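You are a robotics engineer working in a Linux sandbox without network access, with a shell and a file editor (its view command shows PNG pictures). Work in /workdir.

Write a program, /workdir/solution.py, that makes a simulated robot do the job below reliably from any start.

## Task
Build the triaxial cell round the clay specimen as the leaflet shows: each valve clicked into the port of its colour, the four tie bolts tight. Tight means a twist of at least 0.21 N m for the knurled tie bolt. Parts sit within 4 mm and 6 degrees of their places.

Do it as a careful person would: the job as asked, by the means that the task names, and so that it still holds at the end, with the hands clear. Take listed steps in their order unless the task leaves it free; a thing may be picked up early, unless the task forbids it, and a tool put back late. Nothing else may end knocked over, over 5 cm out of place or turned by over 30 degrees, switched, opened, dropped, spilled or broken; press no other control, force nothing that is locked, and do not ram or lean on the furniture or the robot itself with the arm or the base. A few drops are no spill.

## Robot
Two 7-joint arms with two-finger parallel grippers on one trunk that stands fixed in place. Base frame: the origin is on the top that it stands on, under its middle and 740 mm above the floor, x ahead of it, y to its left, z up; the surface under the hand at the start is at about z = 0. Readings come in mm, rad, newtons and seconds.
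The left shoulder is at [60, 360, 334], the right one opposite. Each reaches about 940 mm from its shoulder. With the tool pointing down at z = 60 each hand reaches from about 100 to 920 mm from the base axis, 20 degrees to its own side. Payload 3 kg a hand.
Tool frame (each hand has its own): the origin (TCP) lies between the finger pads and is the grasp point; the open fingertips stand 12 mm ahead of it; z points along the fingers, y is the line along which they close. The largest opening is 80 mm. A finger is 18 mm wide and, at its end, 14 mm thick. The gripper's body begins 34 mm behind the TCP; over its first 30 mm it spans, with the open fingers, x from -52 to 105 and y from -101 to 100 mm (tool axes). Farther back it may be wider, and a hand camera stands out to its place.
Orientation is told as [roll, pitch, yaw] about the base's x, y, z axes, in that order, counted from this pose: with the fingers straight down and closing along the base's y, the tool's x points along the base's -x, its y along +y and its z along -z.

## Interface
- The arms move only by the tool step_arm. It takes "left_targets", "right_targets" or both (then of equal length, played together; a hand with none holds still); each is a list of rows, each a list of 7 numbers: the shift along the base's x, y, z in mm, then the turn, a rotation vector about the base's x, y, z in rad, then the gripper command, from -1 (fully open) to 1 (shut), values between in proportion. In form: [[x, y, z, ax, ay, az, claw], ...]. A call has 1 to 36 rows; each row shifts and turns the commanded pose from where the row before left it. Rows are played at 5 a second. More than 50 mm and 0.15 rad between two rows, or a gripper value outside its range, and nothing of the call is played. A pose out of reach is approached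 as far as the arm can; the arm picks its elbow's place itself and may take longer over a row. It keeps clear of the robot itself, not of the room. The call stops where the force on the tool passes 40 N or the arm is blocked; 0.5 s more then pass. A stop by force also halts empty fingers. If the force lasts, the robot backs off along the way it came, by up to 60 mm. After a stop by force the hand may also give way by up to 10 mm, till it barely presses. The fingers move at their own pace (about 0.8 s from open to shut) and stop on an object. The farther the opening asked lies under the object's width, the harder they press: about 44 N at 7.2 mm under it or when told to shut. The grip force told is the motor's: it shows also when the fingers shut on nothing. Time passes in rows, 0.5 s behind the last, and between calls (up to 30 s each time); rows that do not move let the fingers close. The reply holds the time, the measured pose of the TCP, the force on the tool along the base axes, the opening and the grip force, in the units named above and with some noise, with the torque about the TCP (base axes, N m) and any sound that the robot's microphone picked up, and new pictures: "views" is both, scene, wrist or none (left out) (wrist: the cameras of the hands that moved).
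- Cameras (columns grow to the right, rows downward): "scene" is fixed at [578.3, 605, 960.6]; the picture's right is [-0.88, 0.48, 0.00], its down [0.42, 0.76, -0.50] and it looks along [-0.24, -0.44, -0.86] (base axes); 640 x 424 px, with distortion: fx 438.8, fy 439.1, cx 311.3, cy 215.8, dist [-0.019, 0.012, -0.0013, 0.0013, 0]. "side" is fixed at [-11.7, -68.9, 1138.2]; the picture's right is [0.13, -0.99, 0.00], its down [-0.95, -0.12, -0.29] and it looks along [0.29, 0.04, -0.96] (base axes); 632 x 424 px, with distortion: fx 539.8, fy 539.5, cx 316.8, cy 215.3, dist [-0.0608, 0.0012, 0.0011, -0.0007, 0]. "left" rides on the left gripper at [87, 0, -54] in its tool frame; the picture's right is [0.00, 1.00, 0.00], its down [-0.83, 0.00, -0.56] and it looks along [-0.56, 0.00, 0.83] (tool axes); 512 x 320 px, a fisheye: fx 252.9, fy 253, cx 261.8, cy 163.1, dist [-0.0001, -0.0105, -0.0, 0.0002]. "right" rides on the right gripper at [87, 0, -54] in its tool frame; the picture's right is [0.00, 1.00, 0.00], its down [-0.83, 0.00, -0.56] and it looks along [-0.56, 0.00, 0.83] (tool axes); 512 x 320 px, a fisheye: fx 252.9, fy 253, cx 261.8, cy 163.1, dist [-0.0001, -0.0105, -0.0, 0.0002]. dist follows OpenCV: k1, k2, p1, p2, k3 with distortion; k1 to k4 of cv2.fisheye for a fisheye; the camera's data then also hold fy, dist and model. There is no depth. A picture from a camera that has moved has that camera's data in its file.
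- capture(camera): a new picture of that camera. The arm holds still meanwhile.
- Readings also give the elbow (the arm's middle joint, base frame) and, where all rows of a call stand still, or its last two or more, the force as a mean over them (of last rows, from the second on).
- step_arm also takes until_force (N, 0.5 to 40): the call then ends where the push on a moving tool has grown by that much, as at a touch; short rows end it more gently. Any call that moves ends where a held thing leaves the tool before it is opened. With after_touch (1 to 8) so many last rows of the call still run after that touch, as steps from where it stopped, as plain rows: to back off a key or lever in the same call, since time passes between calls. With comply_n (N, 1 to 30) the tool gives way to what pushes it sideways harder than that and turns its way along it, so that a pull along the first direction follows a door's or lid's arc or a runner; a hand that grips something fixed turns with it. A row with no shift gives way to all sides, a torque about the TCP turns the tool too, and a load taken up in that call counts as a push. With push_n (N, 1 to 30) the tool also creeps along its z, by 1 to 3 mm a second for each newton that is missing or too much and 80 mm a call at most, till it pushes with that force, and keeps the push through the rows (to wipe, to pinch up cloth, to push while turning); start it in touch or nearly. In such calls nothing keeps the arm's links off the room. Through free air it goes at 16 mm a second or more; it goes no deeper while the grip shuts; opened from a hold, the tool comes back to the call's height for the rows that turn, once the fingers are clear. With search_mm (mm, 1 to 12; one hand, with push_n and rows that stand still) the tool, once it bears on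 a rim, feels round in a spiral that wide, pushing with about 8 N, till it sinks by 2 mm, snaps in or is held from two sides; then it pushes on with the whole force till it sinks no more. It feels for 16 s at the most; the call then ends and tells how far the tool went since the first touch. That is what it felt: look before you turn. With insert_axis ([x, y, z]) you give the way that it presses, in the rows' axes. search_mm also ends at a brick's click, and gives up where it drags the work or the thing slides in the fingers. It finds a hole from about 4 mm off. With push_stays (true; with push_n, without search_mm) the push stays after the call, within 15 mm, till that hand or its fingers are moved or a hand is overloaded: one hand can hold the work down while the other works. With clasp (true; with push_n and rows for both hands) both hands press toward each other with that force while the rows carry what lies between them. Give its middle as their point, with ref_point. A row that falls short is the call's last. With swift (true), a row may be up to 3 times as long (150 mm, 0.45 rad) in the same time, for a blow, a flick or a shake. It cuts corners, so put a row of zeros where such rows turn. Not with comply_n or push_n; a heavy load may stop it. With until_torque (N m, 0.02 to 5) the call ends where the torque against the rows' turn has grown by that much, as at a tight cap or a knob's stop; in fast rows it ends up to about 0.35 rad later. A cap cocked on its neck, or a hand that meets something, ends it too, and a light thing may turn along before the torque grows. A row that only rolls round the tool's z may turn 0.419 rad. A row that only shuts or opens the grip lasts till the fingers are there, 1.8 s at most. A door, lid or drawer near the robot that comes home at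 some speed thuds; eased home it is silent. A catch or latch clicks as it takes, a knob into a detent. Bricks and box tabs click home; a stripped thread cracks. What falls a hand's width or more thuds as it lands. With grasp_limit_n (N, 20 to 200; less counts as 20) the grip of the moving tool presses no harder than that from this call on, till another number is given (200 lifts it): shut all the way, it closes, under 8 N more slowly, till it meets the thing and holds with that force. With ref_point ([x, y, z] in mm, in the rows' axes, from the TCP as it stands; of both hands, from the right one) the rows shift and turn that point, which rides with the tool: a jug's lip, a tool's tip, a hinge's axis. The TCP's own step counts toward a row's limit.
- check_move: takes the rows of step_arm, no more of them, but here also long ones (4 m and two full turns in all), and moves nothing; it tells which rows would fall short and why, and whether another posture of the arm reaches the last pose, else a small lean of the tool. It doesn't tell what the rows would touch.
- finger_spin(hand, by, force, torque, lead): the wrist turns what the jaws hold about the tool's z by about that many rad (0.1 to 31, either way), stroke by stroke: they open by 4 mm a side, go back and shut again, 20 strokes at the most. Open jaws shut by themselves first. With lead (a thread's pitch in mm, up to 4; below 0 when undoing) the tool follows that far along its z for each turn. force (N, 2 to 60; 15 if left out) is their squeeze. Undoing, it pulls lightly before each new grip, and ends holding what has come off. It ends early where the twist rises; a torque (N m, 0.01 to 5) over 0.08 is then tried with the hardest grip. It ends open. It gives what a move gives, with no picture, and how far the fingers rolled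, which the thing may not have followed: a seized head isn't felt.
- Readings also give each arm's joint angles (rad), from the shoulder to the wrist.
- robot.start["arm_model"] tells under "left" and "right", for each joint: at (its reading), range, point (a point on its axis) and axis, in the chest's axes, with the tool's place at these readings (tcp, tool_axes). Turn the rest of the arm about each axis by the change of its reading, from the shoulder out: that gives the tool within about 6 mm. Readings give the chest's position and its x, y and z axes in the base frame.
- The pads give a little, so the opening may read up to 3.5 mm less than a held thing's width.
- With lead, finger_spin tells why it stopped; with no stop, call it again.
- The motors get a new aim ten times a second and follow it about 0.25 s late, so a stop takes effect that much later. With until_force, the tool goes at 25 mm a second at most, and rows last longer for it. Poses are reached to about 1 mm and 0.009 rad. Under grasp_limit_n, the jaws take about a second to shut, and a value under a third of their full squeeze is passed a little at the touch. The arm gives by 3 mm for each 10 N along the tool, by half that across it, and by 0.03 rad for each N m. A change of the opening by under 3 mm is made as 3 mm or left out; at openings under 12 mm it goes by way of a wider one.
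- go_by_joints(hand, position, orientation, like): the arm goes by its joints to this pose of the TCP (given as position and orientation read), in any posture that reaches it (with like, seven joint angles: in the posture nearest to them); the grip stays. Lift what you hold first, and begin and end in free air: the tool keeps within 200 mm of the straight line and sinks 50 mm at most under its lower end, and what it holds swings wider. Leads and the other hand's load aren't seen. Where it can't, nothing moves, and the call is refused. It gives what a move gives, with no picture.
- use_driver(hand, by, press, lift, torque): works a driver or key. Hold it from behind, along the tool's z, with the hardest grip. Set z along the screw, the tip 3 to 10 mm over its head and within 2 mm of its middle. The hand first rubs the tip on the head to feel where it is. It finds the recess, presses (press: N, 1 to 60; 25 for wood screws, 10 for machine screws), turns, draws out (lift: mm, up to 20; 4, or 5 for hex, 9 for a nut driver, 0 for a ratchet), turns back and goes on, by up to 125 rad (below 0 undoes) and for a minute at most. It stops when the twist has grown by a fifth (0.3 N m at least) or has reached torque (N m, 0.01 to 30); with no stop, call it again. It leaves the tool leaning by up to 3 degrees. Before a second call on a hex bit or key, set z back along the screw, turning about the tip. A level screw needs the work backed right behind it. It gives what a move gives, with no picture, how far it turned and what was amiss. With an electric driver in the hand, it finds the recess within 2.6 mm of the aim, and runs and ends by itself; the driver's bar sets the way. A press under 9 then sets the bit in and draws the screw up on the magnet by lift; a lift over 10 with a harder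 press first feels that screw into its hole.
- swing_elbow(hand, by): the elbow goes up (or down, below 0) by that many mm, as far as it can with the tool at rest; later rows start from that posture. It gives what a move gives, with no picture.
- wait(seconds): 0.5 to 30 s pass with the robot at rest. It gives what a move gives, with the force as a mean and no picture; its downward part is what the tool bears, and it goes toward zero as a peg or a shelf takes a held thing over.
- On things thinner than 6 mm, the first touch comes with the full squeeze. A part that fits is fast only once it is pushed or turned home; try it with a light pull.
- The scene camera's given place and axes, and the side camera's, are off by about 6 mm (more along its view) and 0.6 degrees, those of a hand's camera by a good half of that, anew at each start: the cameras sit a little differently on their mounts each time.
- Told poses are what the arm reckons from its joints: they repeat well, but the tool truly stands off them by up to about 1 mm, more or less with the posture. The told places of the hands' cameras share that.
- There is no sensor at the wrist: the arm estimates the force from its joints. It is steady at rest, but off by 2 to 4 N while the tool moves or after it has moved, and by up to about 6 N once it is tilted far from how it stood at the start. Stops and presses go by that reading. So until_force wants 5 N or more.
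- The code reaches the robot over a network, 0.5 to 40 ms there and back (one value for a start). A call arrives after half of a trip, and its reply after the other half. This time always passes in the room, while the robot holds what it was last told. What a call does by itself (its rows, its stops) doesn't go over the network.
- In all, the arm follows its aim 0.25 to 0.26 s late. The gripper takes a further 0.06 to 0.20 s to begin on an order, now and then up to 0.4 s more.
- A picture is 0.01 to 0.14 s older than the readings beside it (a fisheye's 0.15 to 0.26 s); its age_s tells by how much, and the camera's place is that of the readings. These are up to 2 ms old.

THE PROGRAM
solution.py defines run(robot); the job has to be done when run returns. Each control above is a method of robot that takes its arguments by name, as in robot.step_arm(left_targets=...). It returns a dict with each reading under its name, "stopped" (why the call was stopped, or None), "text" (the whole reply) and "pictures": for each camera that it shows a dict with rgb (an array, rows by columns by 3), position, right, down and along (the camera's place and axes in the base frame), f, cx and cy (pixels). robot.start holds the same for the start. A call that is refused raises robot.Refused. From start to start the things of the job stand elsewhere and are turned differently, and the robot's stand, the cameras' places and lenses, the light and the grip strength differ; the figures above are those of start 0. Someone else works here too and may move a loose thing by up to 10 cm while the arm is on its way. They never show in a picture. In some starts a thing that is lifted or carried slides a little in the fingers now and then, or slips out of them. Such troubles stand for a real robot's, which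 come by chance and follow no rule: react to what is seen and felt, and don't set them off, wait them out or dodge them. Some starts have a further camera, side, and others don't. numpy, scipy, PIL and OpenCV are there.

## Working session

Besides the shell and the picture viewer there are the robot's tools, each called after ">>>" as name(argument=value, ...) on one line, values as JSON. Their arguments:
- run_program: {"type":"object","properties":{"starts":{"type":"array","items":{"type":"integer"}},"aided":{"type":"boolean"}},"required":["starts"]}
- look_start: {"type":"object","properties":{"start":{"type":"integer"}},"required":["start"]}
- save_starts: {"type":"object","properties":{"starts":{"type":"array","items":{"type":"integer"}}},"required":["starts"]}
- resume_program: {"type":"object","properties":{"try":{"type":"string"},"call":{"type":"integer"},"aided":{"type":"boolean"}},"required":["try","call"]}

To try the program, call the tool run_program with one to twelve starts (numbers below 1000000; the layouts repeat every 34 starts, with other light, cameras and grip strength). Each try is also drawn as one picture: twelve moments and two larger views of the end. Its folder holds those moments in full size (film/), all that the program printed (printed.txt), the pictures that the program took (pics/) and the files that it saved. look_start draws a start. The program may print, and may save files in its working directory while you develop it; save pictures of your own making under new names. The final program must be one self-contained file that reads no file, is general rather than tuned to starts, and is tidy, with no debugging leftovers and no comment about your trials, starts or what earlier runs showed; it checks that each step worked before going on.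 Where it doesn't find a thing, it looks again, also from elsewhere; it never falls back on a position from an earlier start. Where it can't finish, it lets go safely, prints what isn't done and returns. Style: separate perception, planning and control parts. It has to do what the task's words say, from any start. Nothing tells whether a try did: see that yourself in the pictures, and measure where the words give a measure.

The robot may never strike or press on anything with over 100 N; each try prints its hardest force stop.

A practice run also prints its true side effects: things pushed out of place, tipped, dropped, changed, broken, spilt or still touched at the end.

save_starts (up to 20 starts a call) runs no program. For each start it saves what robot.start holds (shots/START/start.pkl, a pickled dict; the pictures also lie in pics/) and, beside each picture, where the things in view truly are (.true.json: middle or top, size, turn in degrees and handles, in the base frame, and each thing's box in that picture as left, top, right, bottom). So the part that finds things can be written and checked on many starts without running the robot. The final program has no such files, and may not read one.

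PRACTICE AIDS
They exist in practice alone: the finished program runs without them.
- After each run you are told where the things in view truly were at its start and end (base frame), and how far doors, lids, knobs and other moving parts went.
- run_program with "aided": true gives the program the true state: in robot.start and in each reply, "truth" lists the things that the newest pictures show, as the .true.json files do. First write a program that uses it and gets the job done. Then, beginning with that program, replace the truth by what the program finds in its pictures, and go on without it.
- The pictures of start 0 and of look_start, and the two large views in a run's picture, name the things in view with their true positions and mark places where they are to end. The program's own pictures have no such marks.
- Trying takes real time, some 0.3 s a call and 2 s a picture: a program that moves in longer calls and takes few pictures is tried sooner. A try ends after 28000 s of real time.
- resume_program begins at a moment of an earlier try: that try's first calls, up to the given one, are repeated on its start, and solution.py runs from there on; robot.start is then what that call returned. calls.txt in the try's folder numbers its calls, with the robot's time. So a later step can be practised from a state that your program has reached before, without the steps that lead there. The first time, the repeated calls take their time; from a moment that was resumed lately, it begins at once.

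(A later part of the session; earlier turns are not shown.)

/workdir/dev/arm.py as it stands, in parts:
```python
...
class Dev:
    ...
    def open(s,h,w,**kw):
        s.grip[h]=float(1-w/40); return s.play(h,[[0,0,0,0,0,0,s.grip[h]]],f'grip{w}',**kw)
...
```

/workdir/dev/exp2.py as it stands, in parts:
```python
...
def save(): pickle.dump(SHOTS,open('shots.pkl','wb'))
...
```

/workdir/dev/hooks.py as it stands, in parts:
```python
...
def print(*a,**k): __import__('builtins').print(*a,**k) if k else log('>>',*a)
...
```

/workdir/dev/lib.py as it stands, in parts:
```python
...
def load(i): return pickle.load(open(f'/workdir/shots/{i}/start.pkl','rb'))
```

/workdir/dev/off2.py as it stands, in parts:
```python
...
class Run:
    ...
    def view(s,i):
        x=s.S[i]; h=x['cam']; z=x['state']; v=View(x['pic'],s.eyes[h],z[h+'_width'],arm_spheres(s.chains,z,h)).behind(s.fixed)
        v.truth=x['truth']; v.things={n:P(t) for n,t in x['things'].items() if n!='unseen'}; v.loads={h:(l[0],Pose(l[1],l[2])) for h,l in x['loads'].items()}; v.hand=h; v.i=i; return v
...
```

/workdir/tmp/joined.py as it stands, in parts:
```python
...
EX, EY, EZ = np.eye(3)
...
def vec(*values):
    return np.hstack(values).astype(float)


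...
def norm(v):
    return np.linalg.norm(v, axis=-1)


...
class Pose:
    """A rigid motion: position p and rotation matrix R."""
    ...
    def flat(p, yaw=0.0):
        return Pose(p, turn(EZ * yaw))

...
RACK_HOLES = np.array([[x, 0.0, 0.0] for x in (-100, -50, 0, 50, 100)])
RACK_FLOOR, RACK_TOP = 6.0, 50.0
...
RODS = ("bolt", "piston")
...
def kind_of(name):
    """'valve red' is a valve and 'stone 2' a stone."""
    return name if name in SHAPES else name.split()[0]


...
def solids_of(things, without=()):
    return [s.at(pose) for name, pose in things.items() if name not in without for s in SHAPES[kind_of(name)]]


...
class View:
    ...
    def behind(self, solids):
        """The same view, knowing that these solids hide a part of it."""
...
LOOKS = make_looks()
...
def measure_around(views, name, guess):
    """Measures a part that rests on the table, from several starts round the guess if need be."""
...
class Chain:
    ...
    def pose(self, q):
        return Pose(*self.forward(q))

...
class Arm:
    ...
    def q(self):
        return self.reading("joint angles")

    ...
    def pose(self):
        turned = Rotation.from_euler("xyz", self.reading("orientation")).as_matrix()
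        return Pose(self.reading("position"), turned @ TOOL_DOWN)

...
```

View /workdir/tmp/hang.png

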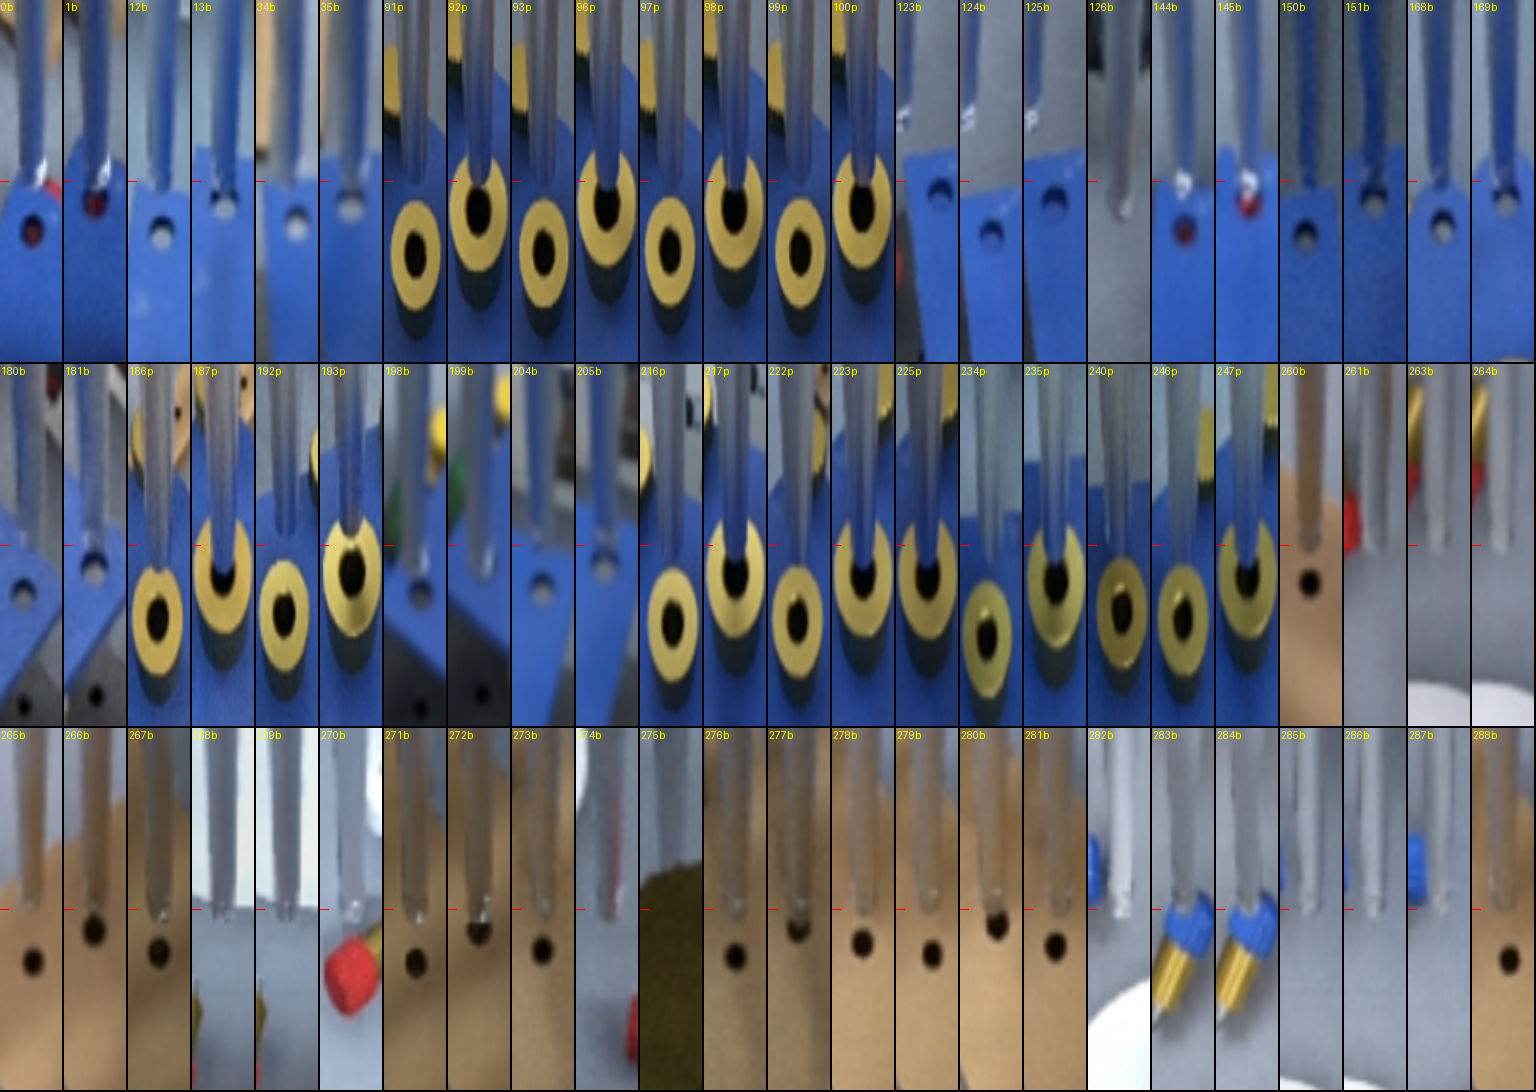

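```bash
cd /workdir && cat src/f_plan.py src/h_ctrl.py
```

```text
def load_spheres(name, held):
    """Spheres round a part that the tool holds at the pose held."""
    kind = kind_of(name)
    if kind == "plate":
        parts = [beads([x, -46, 10], [x, 46, 10], 14, 1.3) for x in (-46, -15, 15, 46)]
    elif kind == "ring":
        parts = [np.c_[circle(43, 2.5, 16), np.full(16, 4.5)]]
    elif kind == "chamber":
        parts = [beads([0, 0, 46], [0, 0, 94], 48), np.c_[circle(38, 9, 16), np.full(16, 10)]]
    else:
        parts = []
        for radius, bottom, top in TURNED[kind]:
            if top - bottom >= 2 * radius:
                parts.append(beads([0, 0, bottom + radius], [0, 0, top - radius], radius * 1.2, 1.5))
            else:
                half = (top - bottom) / 2
                parts.append(np.c_[circle(radius - half, bottom + half, 8), np.full(8, half + 1)])
    spheres = np.vstack(parts)
    return np.c_[held(spheres[:, :3]), spheres[:, 3]]


def robot_solids(chain):
    """The foot and column that an arm stands on."""
    foot = Pose([*chain.shoulder[:2], 0])
    shapes = [Solid.cylinder(72, 0, 80), Solid.cylinder(60, 0, 300), Solid.block((-160, 15), (-95, 95), (0, 18)),
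              Solid.block((-145, 15), (-72, 72), (0, 85)), Solid.block((-115, 10), (-60, 60), (0, 120))]
    return [s.at(foot) for s in shapes]


def keep_out(chain):
    """Spheres round an arm's foot, which the robot does not let a hand enter."""
    return np.array([vec(chain.shoulder[:2], z, 103) for z in (73, 102, 131)])


MAST = [Solid.cylinder(46, 0, 85), Solid.block((-118, 74), (-30, 30), (80, 110)),
        Solid.cylinder(21, 0, 1000).at(Pose([-4, 0, 100], turn(-EY * 0.212)))]


class Room:
    """Tells how near one arm comes to everything else.  Gaps are capped at FAR."""

    FAR = 60.0
    LINK_MARGIN = 18.0

    def __init__(self, chain, other, other_spheres, solids, shunned):
        self.chain, self.shunned = chain, shunned
        self.own = robot_solids(chain)
        self.solids = solids + MAST + robot_solids(other)
        self.other = np.vstack([other_spheres, beads(other.shoulder * [1, 1, 0.2], other.shoulder, 56, 1.2)])
        self.other[self.other[:, 3] > 40, 3] += self.LINK_MARGIN
        self.feet = [keep_out(chain), keep_out(other)]

    def gaps(self, centres, radii, solids):
        """Each sphere's distance from the solids."""
        gaps = np.full(centres.shape[:-1], self.FAR)
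        radii = np.broadcast_to(radii, gaps.shape)
        low, high = (np.moveaxis(centres, -1, 0) + sign * (radii + self.FAR) for sign in (-1, 1))
        lowest, highest = low.reshape(3, -1).min(1, initial=np.inf), high.reshape(3, -1).max(1, initial=-np.inf)
        for solid in solids:
            extent = np.abs(solid.pose.R) @ (solid.half + solid.rounding * vec(1, 1, 0))
            first, last = solid.pose.p - extent, solid.pose.p + extent
            if (lowest < last).all() and (highest > first).all():
                near = (low[2] < last[2]) & (low[0] < last[0]) & (low[1] < last[1])
                near &= (high[0] > first[0]) & (high[1] > first[1])
                gaps[near] = np.minimum(gaps[near], solid.distance(centres[near]) - radii[near])
        return gaps

    def from_spheres(self, centres, radii, groups):
        """Each sphere's distance from groups of other spheres."""
        gaps = np.full(centres.shape[:-1], self.FAR)
        radii = np.broadcast_to(radii, gaps.shape)
        for group in groups:
            where, size = group[:, :3], group[:, 3]
            low, high = (where - size[:, None]).min(0) - self.FAR, (where + size[:, None]).max(0) + self.FAR
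            near = ((centres + radii[..., None] > low) & (centres - radii[..., None] < high)).all(-1)
            if near.any():
                gaps[near] = np.minimum(gaps[near], (cdist(centres[near], where) - size).min(1) - radii[near])
        return gaps

    def tool_gaps(self, p, R, carried):
        """Gaps (..., n) of the carried spheres at tool poses, whatever the posture."""
        centres = carried[:, :3] @ np.swapaxes(R, -1, -2) + p[..., None, :]
        return np.minimum(self.gaps(centres, carried[:, 3], self.solids + self.own),
                          2 * self.from_spheres(centres, carried[:, 3], self.feet))

    def arm_gaps(self, q, carried):
        """Gaps (..., n) of the links' spheres, then of the carried ones."""
        chain = self.chain
        centres = chain.spheres(q, carried)
        radii = vec(chain.links[:, 3], carried[:, 3])
        link = vec(chain.link_of, np.full(len(carried), 6))
        gaps = np.minimum(self.gaps(centres, radii, self.solids), self.from_spheres(centres, radii, [self.other]))
        gaps = np.minimum(gaps, 2 * self.from_spheres(centres, radii, self.feet))
        gaps[..., link == 0] = np.maximum(gaps[..., link == 0], self.FAR)
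        outer, far = link >= 3, (link >= 4) & (radii > 12)
        gaps[..., outer] = np.minimum(gaps[..., outer], self.gaps(centres[..., outer, :], radii[outer], self.own))
        for k in np.flatnonzero(link <= 2):
            apart = norm(centres[..., far, :] - centres[..., k, None, :]) - radii[far] - radii[k]
            gaps[..., far] = np.minimum(gaps[..., far], apart + 10)
        lifted = np.flatnonzero(radii > 8)
        gaps[..., lifted] = np.minimum(gaps[..., lifted], centres[..., lifted, 2] - radii[lifted])
        return gaps, centres[..., 2] - radii


def ease(gaps, radii):
    """One figure for a set of gaps, in which fingers need less room than links.

    15 is comfortable and 3 is the least that will do.
    """
    return (gaps * np.interp(radii, [5, 12, 25, 45], [3.5, 1.5, 1.3, 0.6])).min(-1)


def crowding(clearance):
    return np.where(clearance < 3, np.inf, np.maximum(18 - clearance, 0) ** 2 / 25)


def between(way, count):
    """Positions and rotations at count steps along each leg of a way of poses."""
    p, R = [way[0].p], [way[0].R]
    share = np.arange(1, count + 1)[:, None] / count
    for a, b in zip(way, way[1:]):
        twist = a.twist_to(b)
        p.extend(a.p + share * twist[:3])
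        R.extend(turn(share * twist[3:]) @ a.R)
    return np.array(p), np.array(R)


# A way is a list of tool poses joined by straight moves.  It is entered at its last pose.
Option = namedtuple("Option", "cost way note")
Plan = namedtuple("Plan", "cost hand option entry inner")


def follow(room, q, p, R, carried):
    """Costs of running through the poses (n, steps) from postures q, and the last postures."""
    chain = room.chain
    radii = vec(chain.links[:, 3], carried[:, 3])
    cost, worst = np.zeros(len(q)), np.full(len(q), np.inf)
    q = q.copy()
    for k in range(p.shape[1]):
        live = np.flatnonzero(np.isfinite(cost))
        moved = chain.track(q[live], p[live, k], R[live, k])
        slack = chain.slack(moved)
        sound = (slack > 0.04) & (np.abs(moved - q[live]).max(-1) < 0.6) & (moved[:, 3] > 0.62)
        sound &= norm(chain.forward(moved)[0] - p[live, k]) < 1.5
        q[live] = moved
        worst[live] = np.minimum(worst[live], ease(room.arm_gaps(moved, carried)[0], radii))
        strain = 25 * np.maximum(0.3 - slack, 0) ** 2 + 6 * np.maximum(1.0 - moved[:, 3], 0) ** 2
        cost[live] = np.where(sound & (worst[live] >= 3), np.maximum(cost[live], strain), np.inf)
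    return cost + crowding(worst), q


def same_pose(pose, p, R):
    return (norm(p - pose.p) < 12) & (np.abs(R - pose.R).max((-1, -2)) < 0.12)


def best_ways(room, hand, options, carried, now, steps=4, enough=3):
    """The cheapest options with postures for them, best first."""
    chain = room.chain
    if not options:
        return []
    p, R = map(np.array, zip(*(between(o.way, steps) for o in options)))
    own_cost = np.array([o.cost for o in options])
    bound = own_cost + crowding(ease(room.tool_gaps(p, R, carried), carried[:, 3]).min(-1))
    order = [k for k in np.argsort(bound, kind="stable") if np.isfinite(bound[k])]
    plans = []
    for first in range(0, len(order), 12):
        batch = np.array(order[first:first + 12])
        if len(plans) >= enough and plans[0].cost < bound[batch[0]] + 1.5:
            break
        which, inner = chain.postures(p[batch, 0], R[batch, 0])
        keep = chain.slack(inner) > 0.04
        which, inner = batch[which[keep]], inner[keep]
        if not len(inner):
            continue
        cost, entry = follow(room, inner, p[which], R[which], carried)
        middle = (chain.low + chain.high) / 2
        cost += own_cost[which] + 0.25 * np.abs(entry - now).max(-1) + 0.1 * norm(entry - now)
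        cost += 0.15 * ((inner - middle)[:, [0, 2, 4]] ** 2).sum(-1)
        for posture in room.shunned:
            cost += 8 * (np.minimum(norm(entry - posture), norm(inner - posture)) < 0.7)
            cost += 4 * same_pose(chain.pose(posture), p[which], R[which]).any(-1)
        for k in np.unique(which):
            best = min(np.flatnonzero(which == k), key=cost.__getitem__)
            if np.isfinite(cost[best]):
                plans.append(Plan(cost[best], hand, options[k], entry[best], inner[best]))
        plans.sort(key=lambda plan: plan.cost)
    return plans


class Router:
    """Finds postures that lead from one posture to another by straight joint moves.

    The tool keeps well away from everything where it can, and near upright if asked.
    """

    # Tries, gap to keep, height to keep and lean allowed, from generous to tight.
    STAGES = ((40, 35, 160, 0.35), (80, 25, 120, 0.7), (500, 15, 60, 1.5))

    def __init__(self, room, start, goal, carried, upright, rng):
        self.room, self.chain, self.carried, self.upright, self.rng = room, room.chain, carried, upright, rng
        self.ends = np.array([start, goal])
        self.end_gaps, self.end_heights = (np.min(v, -1) for v in room.arm_gaps(self.ends, carried))
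        self.end_lean = self.lean(self.ends).max()

    def lean(self, q):
        return angle_between(self.chain.forward(q)[1][..., 2], -EZ)

    def advance(self, a, b, stage):
        """The farthest posture that is come to on the way from a to b."""
        _, margin, floor, lean = stage
        q = np.linspace(a, b, int(np.abs(b - a).max() / 0.04) + 3)
        gaps, heights = self.room.arm_gaps(q, self.carried)
        away = np.abs(q[:, None] - self.ends).max(-1)
        fits = gaps.min(-1) >= np.minimum(margin, (self.end_gaps - 2 + 50 * away).min(-1))
        fits &= heights.min(-1) >= np.minimum(floor, (self.end_heights - 8 + 120 * away).min(-1))
        fits &= self.lean(q) < self.end_lean + lean + (0 if self.upright else 0.6)
        return b if fits.all() else q[max(fits.argmin() - 3, 0)]

    def sample(self, near):
        """A random posture, mostly with the tool higher and more upright than in posture near."""
        rng, chain = self.rng, self.chain
        q = near + rng.normal(0, rng.uniform(0.1, 0.7), 7)
        if rng.uniform() < 0.7:
            raised = chain.forward(near)[0] + vec(rng.normal(0, 70, 2), rng.uniform(0, 250))
            for share in (0.25, 0.5, 1.0):
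                p, R = chain.forward(q)
                q = chain.track(q, p + share * (raised - p), turn(share * np.cross(R[:, 2], -EZ)) @ R, 1)
        return np.clip(q, chain.low + 0.08, chain.high - 0.08)

    def connect(self, stage):
        """Grows a tree of paths from either end until the two meet."""
        trees = [[[end]] for end in self.ends]

        def nearest(tree, q):
            return min(tree, key=lambda path: norm(path[-1] - q))

        grown = trees[0][0]
        for k in range(stage[0]):
            met = nearest(trees[1 - k % 2], grown[-1])
            if self.advance(grown[-1], met[-1], stage) is met[-1]:
                return grown + met[::-1] if k % 2 == 0 else met + grown[::-1]
            tree = trees[1 - k % 2]
            pool = tree if self.rng.uniform() < 0.7 else trees[k % 2]
            target = self.sample(pool[self.rng.integers(len(pool))][-1])
            grown = nearest(tree, target)
            step = self.advance(grown[-1], target, stage)
            if norm(step - grown[-1]) > 0.1:
                grown = grown + [step]
                tree.append(grown)
        return None

    def shortened(self, path, stage):
        """The path without needless corners, and with the others cut as far as they can be."""
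        k = 1
        while k < len(path) - 1:
            before, corner, after = path[k - 1:k + 2]
            middle = (before + after) / 2
            for share in (1.0, 0.7, 0.4, 0.0):
                cut = corner + share * (middle - corner)
                if self.advance(before, cut, stage) is cut and self.advance(cut, after, stage) is after:
                    break
            path[k:k + 1] = [] if share == 1.0 else [cut]
            k += share != 1.0
        return path

    def route(self):
        """The postures after the start, or None."""
        for stage in self.STAGES:
            path = self.connect(stage)
            if path:
                return self.shortened(self.shortened(path, stage), stage)[1:]
        return None


def legs(chain, start, goal):
    """A straight joint move, cut into pieces in which the tool goes nearly straight."""
    p = chain.forward(np.linspace(start, goal, 9))[0]
    bulge = norm(p - np.linspace(p[0], p[-1], 9)).max()
    if bulge < 90 and p[:, 2].min() > min(p[0, 2], p[-1, 2]) - 25 and np.abs(goal - start)[:6].max() < 1.6:
        return [goal]
    middle = (start + goal) / 2
    return legs(chain, start, middle) + legs(chain, middle, goal)


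# ============================================================================
# Control
# ============================================================================

class Trouble(Exception):
    """A step did not go as planned; it can be tried again."""


class Arm:
    """One arm with its gripper and camera."""

    OPEN = 80.0

    def __init__(self, rig, hand):
        self.rig, self.robot, self.hand = rig, rig.robot, hand
        self.chain = Chain(rig.robot.start, hand)
        self.eye = Eye()
        if hand in rig.robot.start["pictures"]:
            self.eye.note(self.pose, rig.robot.start["pictures"][hand])
        self.asked_opening = self.OPEN
        self.load = self.held = self.grip = None
        self.way_out = None
        self.shunned = []

    def reading(self, name):
        return np.array(self.rig.reply[f"{self.hand}_{name}"], float)

    @property
    def q(self):
        return self.reading("joint angles")

    @property
    def pose(self):
        turned = Rotation.from_euler("xyz", self.reading("orientation")).as_matrix()
        return Pose(self.reading("position"), turned @ TOOL_DOWN)

    @property
    def opening(self):
        return float(self.reading("width"))

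    @property
    def force(self):
        return self.reading("wrist_force")

    @property
    def holds(self):
        return self.load is not None and self.asked_opening == 0 and self.opening > 0.45 * self.grip.width

    def carried(self, opening=None, load=True):
        """Spheres round all that rides with the tool."""
        parts = [self.chain.hand, finger_spheres(self.opening if opening is None else opening)]
        if load and self.load:
            parts.append(load_spheres(self.load, self.held))
        return np.vstack(parts)

    def spheres(self, q=None, load=True):
        """Spheres round the whole arm, as it stands or in posture q."""
        carried = self.carried(load=load)
        centres = self.chain.spheres(self.q if q is None else q, carried)
        return np.c_[centres, vec(self.chain.links[:, 3], carried[:, 3])]

    def call(self, control, **arguments):
        try:
            self.rig.reply = getattr(self.robot, control)(**arguments)
        except self.robot.Refused as refusal:
            raise Trouble(f"{control} was refused: {refusal}") from None
        self.rig.sounds += [line for line in self.rig.reply["text"].splitlines() if line.startswith("heard")]
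        return self.rig.reply

    def play(self, twists, **options):
        """Plays rows; returns why they were stopped, or None."""
        rows = [[*map(float, twist), 1 - 2 * self.asked_opening / self.OPEN] for twist in twists]
        for first in range(0, len(rows), 36):
            reply = self.call("step_arm", **{f"{self.hand}_targets": rows[first:first + 36]}, **options)
            if reply["stopped"]:
                return reply["stopped"]
        return None

    def shift(self, twist, speed, **options):
        count = int(np.ceil(max(norm(twist[:3]) / (speed / 5), norm(twist[3:]) / 0.1, 1)))
        return self.play([twist / count] * count, **options)

    def glide(self, pose, speed=100.0, within=5.0):
        """A straight move that is meant to meet nothing.  After a push, the first try falls short."""
        for _ in range(2):
            stopped = self.shift(self.pose.twist_to(pose), speed)
            if stopped:
                raise Trouble(f"the {self.hand} hand was stopped: {stopped}")
            if norm(self.pose.p - pose.p) < 5:
                return
        if norm(self.pose.p - pose.p) > within:
            raise Trouble(f"the {self.hand} hand does not get there")

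    def way_to(self, pose, along=0.0):
        """The shift that a point that far up the load, or else the TCP, has to make to get to a tool pose."""
        point = self.held(along * EZ) if self.load else np.zeros(3)
        return pose(point) - self.pose(point)

    def settle(self, pose, within=0.7, along=0.0):
        """Trims the tool's pose, which a single move reaches to about 1 mm."""
        for _ in range(3):
            way = self.way_to(pose, along)
            if norm(self.pose.twist_to(pose)[3:]) > 0.011:
                self.glide(pose, 40)
            elif norm(way) > within:
                self.glide(self.pose.shifted(way), 40)

    def feel(self, by, force=6.0, speed=10.0):
        """Moves until the tool is pushed back with that force; tells whether it was."""
        return self.shift(vec(by, 0, 0, 0), speed, until_force=force) is not None

    def set_opening(self, opening, force=None):
        self.asked_opening = float(np.clip(opening, 0, self.OPEN))
        self.play([np.zeros(6)], **({} if force is None else {"grasp_limit_n": force}))

    def twist(self, angle, down=0.0):
        """Turns the load clockwise about its own axis, and takes it down along that meanwhile."""
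        up, count = self.pose.R @ self.held.axis, int(np.ceil(abs(angle) / 0.14))
        self.play([vec(-down * up, -angle * up) / count] * count)

    def starts_thread(self, angle):
        """Presses a screw down and gives it a first turn; tells by a light pull whether it is fast now."""
        start, up = self.pose, self.pose.R @ self.held.axis
        self.shift(vec(-2 * up, 0, 0, 0), 10)
        self.twist(angle)
        self.shift(vec(5 * up, 0, 0, 0), 10)
        return self.pose.p[2] < start.p[2] + 1.3

    def roll(self, angle, step=0.4, **options):
        """Turns about the tool's own axis, clockwise as seen from the wrist."""
        count = int(np.ceil(abs(angle) / step))
        return self.play([vec(0, 0, 0, self.pose.axis * angle / count)] * count, **options)

    def rolled_since(self, pose):
        """How far the upright tool has turned clockwise from that pose."""
        return (pose.yaw - self.pose.yaw + 0.3) % (2 * np.pi) - 0.3

    def wind(self, angle, step):
        """Turns what the jaws hold, unless it resists; returns how far it went and whether it did resist."""
        start = self.pose
        stopped = self.roll(angle, step, until_torque=0.3)
        if stopped and "torque" not in stopped:
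            raise Trouble(f"the {self.hand} hand was stopped in a turn: {stopped}")
        return self.rolled_since(start), stopped is not None

    def rest(self, seconds=0.5):
        self.call("wait", seconds=seconds)

    def go_to_posture(self, q, halvings=5):
        """A straight joint move.  One that is refused is made in halves, a short one by rows."""
        pose = self.chain.pose(q)
        try:
            reply = self.call("go_by_joints", hand=self.hand, position=pose.p.tolist(),
                              orientation=Rotation.from_matrix(pose.R @ TOOL_DOWN).as_euler("xyz").tolist(),
                              like=self.chain.to_ask_for(q).tolist())
        except Trouble:
            if np.abs(q - self.q).max() < 0.12:
                return self.glide(pose)
            if not halvings:
                raise
            self.go_to_posture((self.q + q) / 2, halvings - 1)
            return self.go_to_posture(q, halvings - 1)
        if reply["stopped"]:
            raise Trouble(f"the {self.hand} arm was stopped on its way: {reply['stopped']}")

    def distance_from(self, q):
        """How far any part of the arm is from where it would be in posture q."""
        here, there = self.chain.spheres(np.array([self.q, q]), self.chain.hand)
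        return norm(here - there).max()


class Rig:
    """Both arms, and what is known of the things around them."""

    def __init__(self, robot):
        self.robot, self.reply = robot, robot.start
        self.arms = {hand: Arm(self, hand) for hand in ("left", "right")}
        self.things = {}
        self.sounds = []
        self.rng = np.random.default_rng(0)

    def other(self, arm):
        return self.arms["right" if arm.hand == "left" else "left"]

    def room(self, arm, without=(), other_q=None):
        other = self.other(arm)
        spheres = other.spheres(other_q, other.load not in without)
        return Room(arm.chain, other.chain, spheres, solids_of(self.things, without), arm.shunned)

    def look(self, arm):
        """A picture from an arm's camera, taken at rest."""
        arm.rest()
        picture = self.robot.capture(camera=arm.hand)["pictures"][arm.hand]
        arm.eye.note(arm.pose, picture)
        links = arm.spheres()[np.flatnonzero(arm.chain.link_of < 4)]
        view = View(picture, arm.eye, arm.opening, np.vstack([links, self.other(arm).spheres(load=False)]))
        return view.behind(MAST + [s for a in self.arms.values() for s in robot_solids(a.chain)])

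    def travel(self, arm, goal, roughly=3.0):
        """Takes an arm to a posture through free air."""
        for tries in range(1, 5):
            if arm.distance_from(goal) < roughly * tries:
                return
            path = Router(self.room(arm), arm.q, goal, arm.carried(), arm.load is not None, self.rng).route()
            if path is None:
                raise Trouble(f"no way for the {arm.hand} arm")
            for leg in [leg for a, b in zip([arm.q] + path, path) for leg in legs(arm.chain, a, b)]:
                arm.go_to_posture(leg)
                if arm.distance_from(leg) > 30:
                    break
            else:
                return
        raise Trouble(f"the {arm.hand} arm does not take the planned posture")
```

```bash
cd /workdir && cat dev/t_mc.py | head -50; cat dev/lib.py dev/edit.py; grep -n "TABLE_" src/*.py; ls shots | wc -l
```

```text
from offplan import *
import sys,time
L={k:{n:Pose(*t) for n,t in T.items()} for k,T in pickle.load(open('/workdir/tmp/layouts.pkl','rb')).items()}
r=Run('057_start2'); j=shop(r,r.view(90).things)
ORDER=VALVES+list(SEATS)+BOLTS+['piston','anvil']
def scene(T,name):
    base=T['base']; S=dict(T)
    for n in ORDER[:ORDER.index(name)]:
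        S[n]=Pose.flat(vec(base(PORTS[VALVES.index(n)])[:2],12)) if n in VALVES else Pose.flat(vec(base(BOLT_HOLES[BOLTS.index(n)])[:2],12)) if n in BOLTS else Pose.flat(vec(base.p[:2],SEATS.get(n,(148,))[0]),base.yaw)
    del S[name]; return S
def sample(kind,rng):
    while True:
        k=list(L)[rng.integers(len(L))]; T=L[k]; name=rng.choice([n for n in ORDER if kind_of(n)==kind]); S=scene(T,name); j.things.clear(); j.things.update(S)
        yaw=rng.uniform(0,6.28); home=middle_of(name,T[name])*[1,1,0]; look=look_of(name); rest=next(x for x in look.rests if abs(x.pose.axis[2])<0.5)
        out={'valve':0,'specimen':50,'bolt':rng.uniform(110,150),'piston':rng.uniform(70,130),'anvil':0,'cap':0}[kind]
        if kind in STUBBY: rest=look.rests[rng.choice([0,0,1,2])]
        c=home+out*heading(yaw)+rng.normal(0,35 if out==0 else 10)*heading(yaw)+rng.normal(0,35)*heading(yaw+1.57)
        room=j.rig.room(j.arms[0])
        for rs in [rest]+(list(look.leanings[:4]) if kind=='bolt' else []):
            p=Pose.flat(c,yaw)*rs.pose
            pts=np.vstack([np.c_[p(np.linspace(a,b,12)[:,None]*EZ),np.full(12,rr)][(2 if b-a<3*rr else 1):-(2 if b-a<3*rr else 1)] for rr,a,b in TURNED[kind]])
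            if room.gaps(pts[:,:3],pts[:,3],room.solids+room.own).min()>0: j.things[name]=p; return k,name,p
if __name__=='__main__':
  for kind in sys.argv[2:]:
    rng=np.random.default_rng(5); res=[]; t=time.time()
    for i in range(int(sys.argv[1])):
        k,n,p=sample(kind,rng); j.able=j.arms
        how='d'
        if not j.cost_of(n,p)<50:
            how='p' if j.cost_of(n,p,pinches,j.arms)<50 else 's' if j.cost_of(n,p,j.shoves,j.arms)<50 else '-'
            if hasattr(j,'drags') and how in 's-' and j.cost_of(n,p,j.drags,j.arms)<50: how={'s':'b','-':'g'}[how]
        res.append(how)
    print(kind,''.join(res),{h:res.count(h) for h in set(res)},round(time.time()-t),flush=True)
import glob,os,pickle
_src=''.join(open(f).read() for f in sorted(glob.glob('/workdir/src/*.py')))
open('/workdir/tmp/joined.py','w').write(_src)
exec(compile(_src,'/workdir/tmp/joined.py','exec'),globals())
np.set_printoptions(precision=2,suppress=True,linewidth=170)
def load(i): return pickle.load(open(f'/workdir/shots/{i}/start.pkl','rb'))
def sub(f,a,b,n=1):
    f='/workdir/'+f; s=open(f).read(); assert s.count(a)>=1,(f,a); assert n==0 or s.count(a)==n,(f,a,s.count(a)); open(f,'w').write(s.replace(a,b))
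def cut(f,a,b,new):
    f='/workdir/'+f; s=open(f).read(); i=s.index(a); k=s.index(b,i); open(f,'w').write(s[:i]+new+s[k:])
src/d4_stock.py:9:TABLE_MIDDLE, TABLE_REACH = vec(330, 0, 0), (390, 700)
src/d4_stock.py:118:        pose = find(views, name, things, [(look_of(name).rests[0], TABLE_MIDDLE, TABLE_REACH)])
src/j_job.py:216:            yield self.survey(yaw), trials(TABLE_MIDDLE, TABLE_REACH)
34
```

```bash
cd /workdir/dev && cat > t_tab.py <<'E'
from lib import *
from PIL import Image,ImageDraw
import json
L={k:{n:Pose(*t) for n,t in T.items()} for k,T in pickle.load(open('/workdir/tmp/layouts.pkl','rb')).items()}
print(len(L))
for k,T in L.items():
    P=np.array([p.p for n,p in T.items() if n not in('leaflet','unseen')]); lf=T['leaflet']
    print(k,'leaflet',lf.p[:2].round(),round(np.degrees(lf.yaw)),'x',P[:,0].min().round(),P[:,0].max().round(),'y',P[:,1].min().round(),P[:,1].max().round(),'rel',(P[:,1].min()-lf.p[1]).round(),(P[:,1].max()-lf.p[1]).round(), 'base',T['base'].p[:2].round())
# rectified table views
ims=[]
for k in list(L)[:24:2]:
    st=load(int(k)%34); pic=st['pictures']['scene']
    X,Y=np.meshgrid(np.arange(900,-300,-5.),np.arange(900,-900,-5.),indexing='ij')
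    P=np.dstack([X,Y,0*X])-pic['position']; c=P@np.array([pic['right'],pic['down'],pic['along']]).T
    u=(c[...,0]/c[...,2]*pic['f']+pic['cx']).astype(np.float32); v=(c[...,1]/c[...,2]*pic['f']+pic['cy']).astype(np.float32)
    im=Image.fromarray(cv2.remap(pic['rgb'],u,v,cv2.INTER_LINEAR)); d=ImageDraw.Draw(im)
    f=lambda x,y:((900-y)/5,(900-x)/5)
    d.rectangle([f(500,440),f(120,-440)],outline=(255,0,0)); lf=L[k]['leaflet'].p; q=f(lf[0],lf[1]); d.ellipse([q[0]-3,q[1]-3,q[0]+3,q[1]+3],fill=(0,255,0)); d.text((2,2),str(k),fill=(255,255,0)); ims.append(im)
W=Image.new('RGB',(360*4,240*3))
for i,im in enumerate(ims): W.paste(im,(360*(i%4),240*(i//4)))
W.save('/workdir/tmp/tab.png')
E
python3 t_tab.py
```

```text
34
1 leaflet [522. 134.] -1 x 135.0 518.0 y -270.0 586.0 rel -404.0 453.0 base [402. 206.]
2 leaflet [532.  23.] 0 x 157.0 515.0 y -394.0 388.0 rel -417.0 366.0 base [355.  38.]
3 leaflet [534. -36.] 1 x 135.0 595.0 y -464.0 272.0 rel -428.0 309.0 base [393. -62.]
12 leaflet [542.  40.] 0 x 146.0 502.0 y -412.0 360.0 rel -452.0 320.0 base [392.  26.]
5 leaflet [537.  48.] 0 x 139.0 548.0 y -354.0 408.0 rel -402.0 361.0 base [338.  37.]
6 leaflet [538. 100.] 0 x 136.0 513.0 y -320.0 459.0 rel -420.0 359.0 base [271. 111.]
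7 leaflet [538. 149.] 0 x 179.0 555.0 y -285.0 557.0 rel -434.0 409.0 base [431. 164.]
8 leaflet [532. -46.] -1 x 168.0 479.0 y -615.0 188.0 rel -569.0 234.0 base [ 332. -128.]
0 leaflet [534.  49.] 0 x 11.0 519.0 y -377.0 466.0 rel -426.0 417.0 base [285.  40.]
4 leaflet [436. 126.] 0 x 23.0 424.0 y -296.0 560.0 rel -422.0 435.0 base [238. 148.]
10 leaflet [522.  44.] 0 x 99.0 515.0 y -363.0 444.0 rel -407.0 400.0 base [238.  40.]
11 leaflet [537. 153.] 0 x 130.0 506.0 y -338.0 543.0 rel -490.0 391.0 base [406. 152.]
25 leaflet [ 531. -162.] -1 x 63.0 512.0 y -588.0 226.0 rel -426.0 387.0 base [ 374. -141.]
14 leaflet [538. 162.] 0 x 158.0 517.0 y -289.0 519.0 rel -451.0 357.0 base [351. 161.]
15 leaflet [537. 151.] 0 x 106.0 537.0 y -253.0 571.0 rel -404.0 420.0 base [304. 135.]
16 leaflet [525. 168.] 3 x 162.0 524.0 y -337.0 458.0 rel -505.0 290.0 base [340. 115.]
17 leaflet [515. 197.] 5 x 100.0 486.0 y -337.0 626.0 rel -534.0 429.0 base [376. 126.]
18 leaflet [523. 227.] 2 x 158.0 498.0 y -293.0 564.0 rel -519.0 337.0 base [387. 177.]
19 leaflet [530.  32.] 1 x 119.0 512.0 y -429.0 383.0 rel -460.0 351.0 base [355.  32.]
20 leaflet [ 518. -136.] 0 x 157.0 503.0 y -585.0 278.0 rel -448.0 415.0 base [ 324. -159.]
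9 leaflet [537. 151.] 0 x 136.0 550.0 y -262.0 566.0 rel -413.0 414.0 base [290. 146.]
21 leaflet [539.  50.] 0 x 146.0 482.0 y -388.0 397.0 rel -438.0 347.0 base [295.  64.]
22 leaflet [533. 139.] 0 x 155.0 554.0 y -272.0 493.0 rel -411.0 354.0 base [340. 144.]
23 leaflet [487.   4.] 0 x 114.0 497.0 y -412.0 354.0 rel -415.0 350.0 base [319. -15.]
24 leaflet [538. 156.] 0 x 150.0 482.0 y -259.0 615.0 rel -415.0 458.0 base [243. 136.]
26 leaflet [537. 147.] 0 x 136.0 502.0 y -250.0 512.0 rel -397.0 365.0 base [424.  63.]
27 leaflet [530.  62.] -1 x 172.0 596.0 y -269.0 476.0 rel -331.0 414.0 base [403. 172.]
29 leaflet [537.   3.] 0 x 117.0 520.0 y -435.0 425.0 rel -439.0 422.0 base [203.  31.]
30 leaflet [533. 148.] -1 x 146.0 429.0 y -313.0 514.0 rel -461.0 366.0 base [285. 176.]
13 leaflet [538. 100.] -1 x 163.0 487.0 y -348.0 468.0 rel -448.0 368.0 base [334. 120.]
28 leaflet [538.  49.] 0 x 144.0 558.0 y -376.0 405.0 rel -425.0 356.0 base [251.  94.]
31 leaflet [532.  80.] 1 x 185.0 509.0 y -346.0 495.0 rel -427.0 415.0 base [366. 118.]
32 leaflet [538. 192.] 1 x 52.0 575.0 y -238.0 519.0 rel -431.0 326.0 base [397. 184.]
33 leaflet [525. 106.] 1 x 117.0 517.0 y -249.0 521.0 rel -355.0 415.0 base [388. 167.]
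```

View /workdir/tmp/tab.png

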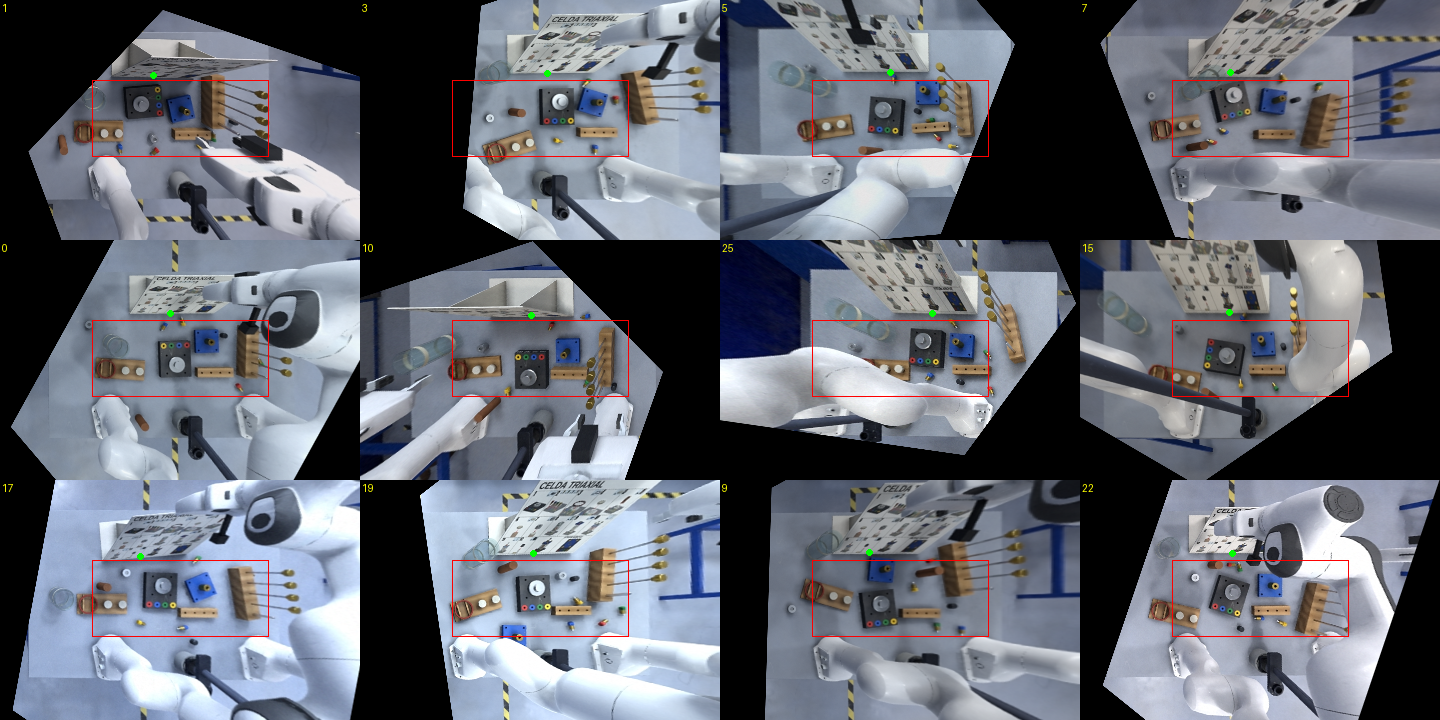

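```bash
cd /workdir && for d in runs/063_*; do echo $d; grep -E "put_away|dab|gauge|>>" $d/log.txt | cut -c1-150; done; cd dev; cat > t_rack.py <<'E'
from off2 import *
for rad in (None,4.3,4.7,5.1):
  if rad: LOOKS['bolt rack'].rims=[(rad,p+RACK_TOP*EZ) for p in RACK_HOLES]
  print('radius',rad)
  for d in sorted(glob.glob('/workdir/runs/063_*')):
    r=Run(d.split('/')[-1]); T=[t for s in r.S for t in s['truth'] or [] if 'rack' in t['name']]
    for i,s in enumerate(r.S):
        if s['tag']=='aim' and s['cam'] in s['loads'] and kind_of(s['loads'][s['cam']][0]) in RODS:
            v=r.view(i); n,h=v.loads[v.hand]; th=v.things; v2=v.behind(solids_of({**th,n:v.tool*h},['bolt rack']))
            f=measure_around([v2],'bolt rack',th['bolt rack']); tip=(v.tool*h).p
            k=norm(th['bolt rack'](RACK_HOLES)-tip).argmin(); t=T[-1]; tp=Pose.flat(vec(t['centre'][:2],0),np.radians(t['yaw']))
            true=tp(RACK_HOLES); a=th['bolt rack'](RACK_HOLES[k]); b=f.pose(RACK_HOLES[k]); true=true[norm(true-a).argmin()]
            print(d[-8:],i,f'q{f.quality:.2f} n{f.seen}','prior',(a-true)[:2].round(1),'fit',(b-true)[:2].round(1),'moved',(b-a)[:2].round(1),t['yaw'])
E
python3 t_rack.py
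```

```text
runs/063_start106
[ 293.1] >> Trouble: go_by_joints was refused: it found no way there; nothing moved.
[ 295.2] == put_away
[ 316.0]    gauge 0.4 held [ -0.36  -0.78 184.1 ]
[ 323.4]    dab in at [-0.24 -0.41 -0.  ]
[ 465.5]    dab in at [-0.18  0.4   0.  ]
[ 486.2] >> done
runs/063_start34
[ 242.1] == put_away
[ 262.1]    gauge 0.6 held [  0.65   0.1  184.4 ]
[ 265.5]    dab in at [ 0.37 -0.18 -0.  ]
[ 410.5]    dab in at [-0.11  0.09 -0.  ]
[ 425.6] >> done
runs/063_start38
[ 261.8] >> Trouble: the valve red is not where it was.
[ 313.7] == put_away
[ 336.2]    gauge 0.7 held [ -0.16  -0.46 184.5 ]
[ 341.0]    dab in at [ 0.5  0.1 -0. ]
[ 486.6]    dab in at [ 0.14 -0.   -0.  ]
[ 512.5] >> done
runs/063_start46
[ 241.4] >> Trouble: the right arm does not take the planned posture.
[ 243.4] == put_away
[ 258.8]    gauge 0.3 held [ -0.2    0.05 184.6 ]
[ 262.2]    dab in at [-0.83  0.55  0.  ]
[ 337.3] == put_away
[ 353.9]    gauge 0.4 held [ -0.59   2.   184.59]
[ 358.0]    dab in at [-0.72  0.68 -0.01]
[ 405.2] >> Trouble: go_by_joints was refused: it found no way there; nothing moved.
[ 407.2] == put_away
[ 450.8] >> Trouble: no hand has room at the valve blue.
[ 646.2]    dab in at [-0.15  0.49 -0.  ]
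[ 661.4] >> done
runs/063_start78
[ 261.4] == put_away
[ 276.8]    gauge 0.9 held [  0.11  -0.82 185.1 ]
[ 280.2]    dab in at [ 0.52 -0.35  0.  ]
[ 323.2] >> done
radius NoneTraceback (most recent call last):
  File "/workdir/dev/t_rack.py", line 11, in <module>
    k=norm(th['bolt rack'](RACK_HOLES)-tip).argmin(); t=T[-1]; tp=Pose.flat(vec(t['centre'][:2],0),np.radians(t['yaw']))
                                                        ~^^^^
IndexError: list index out of range
```

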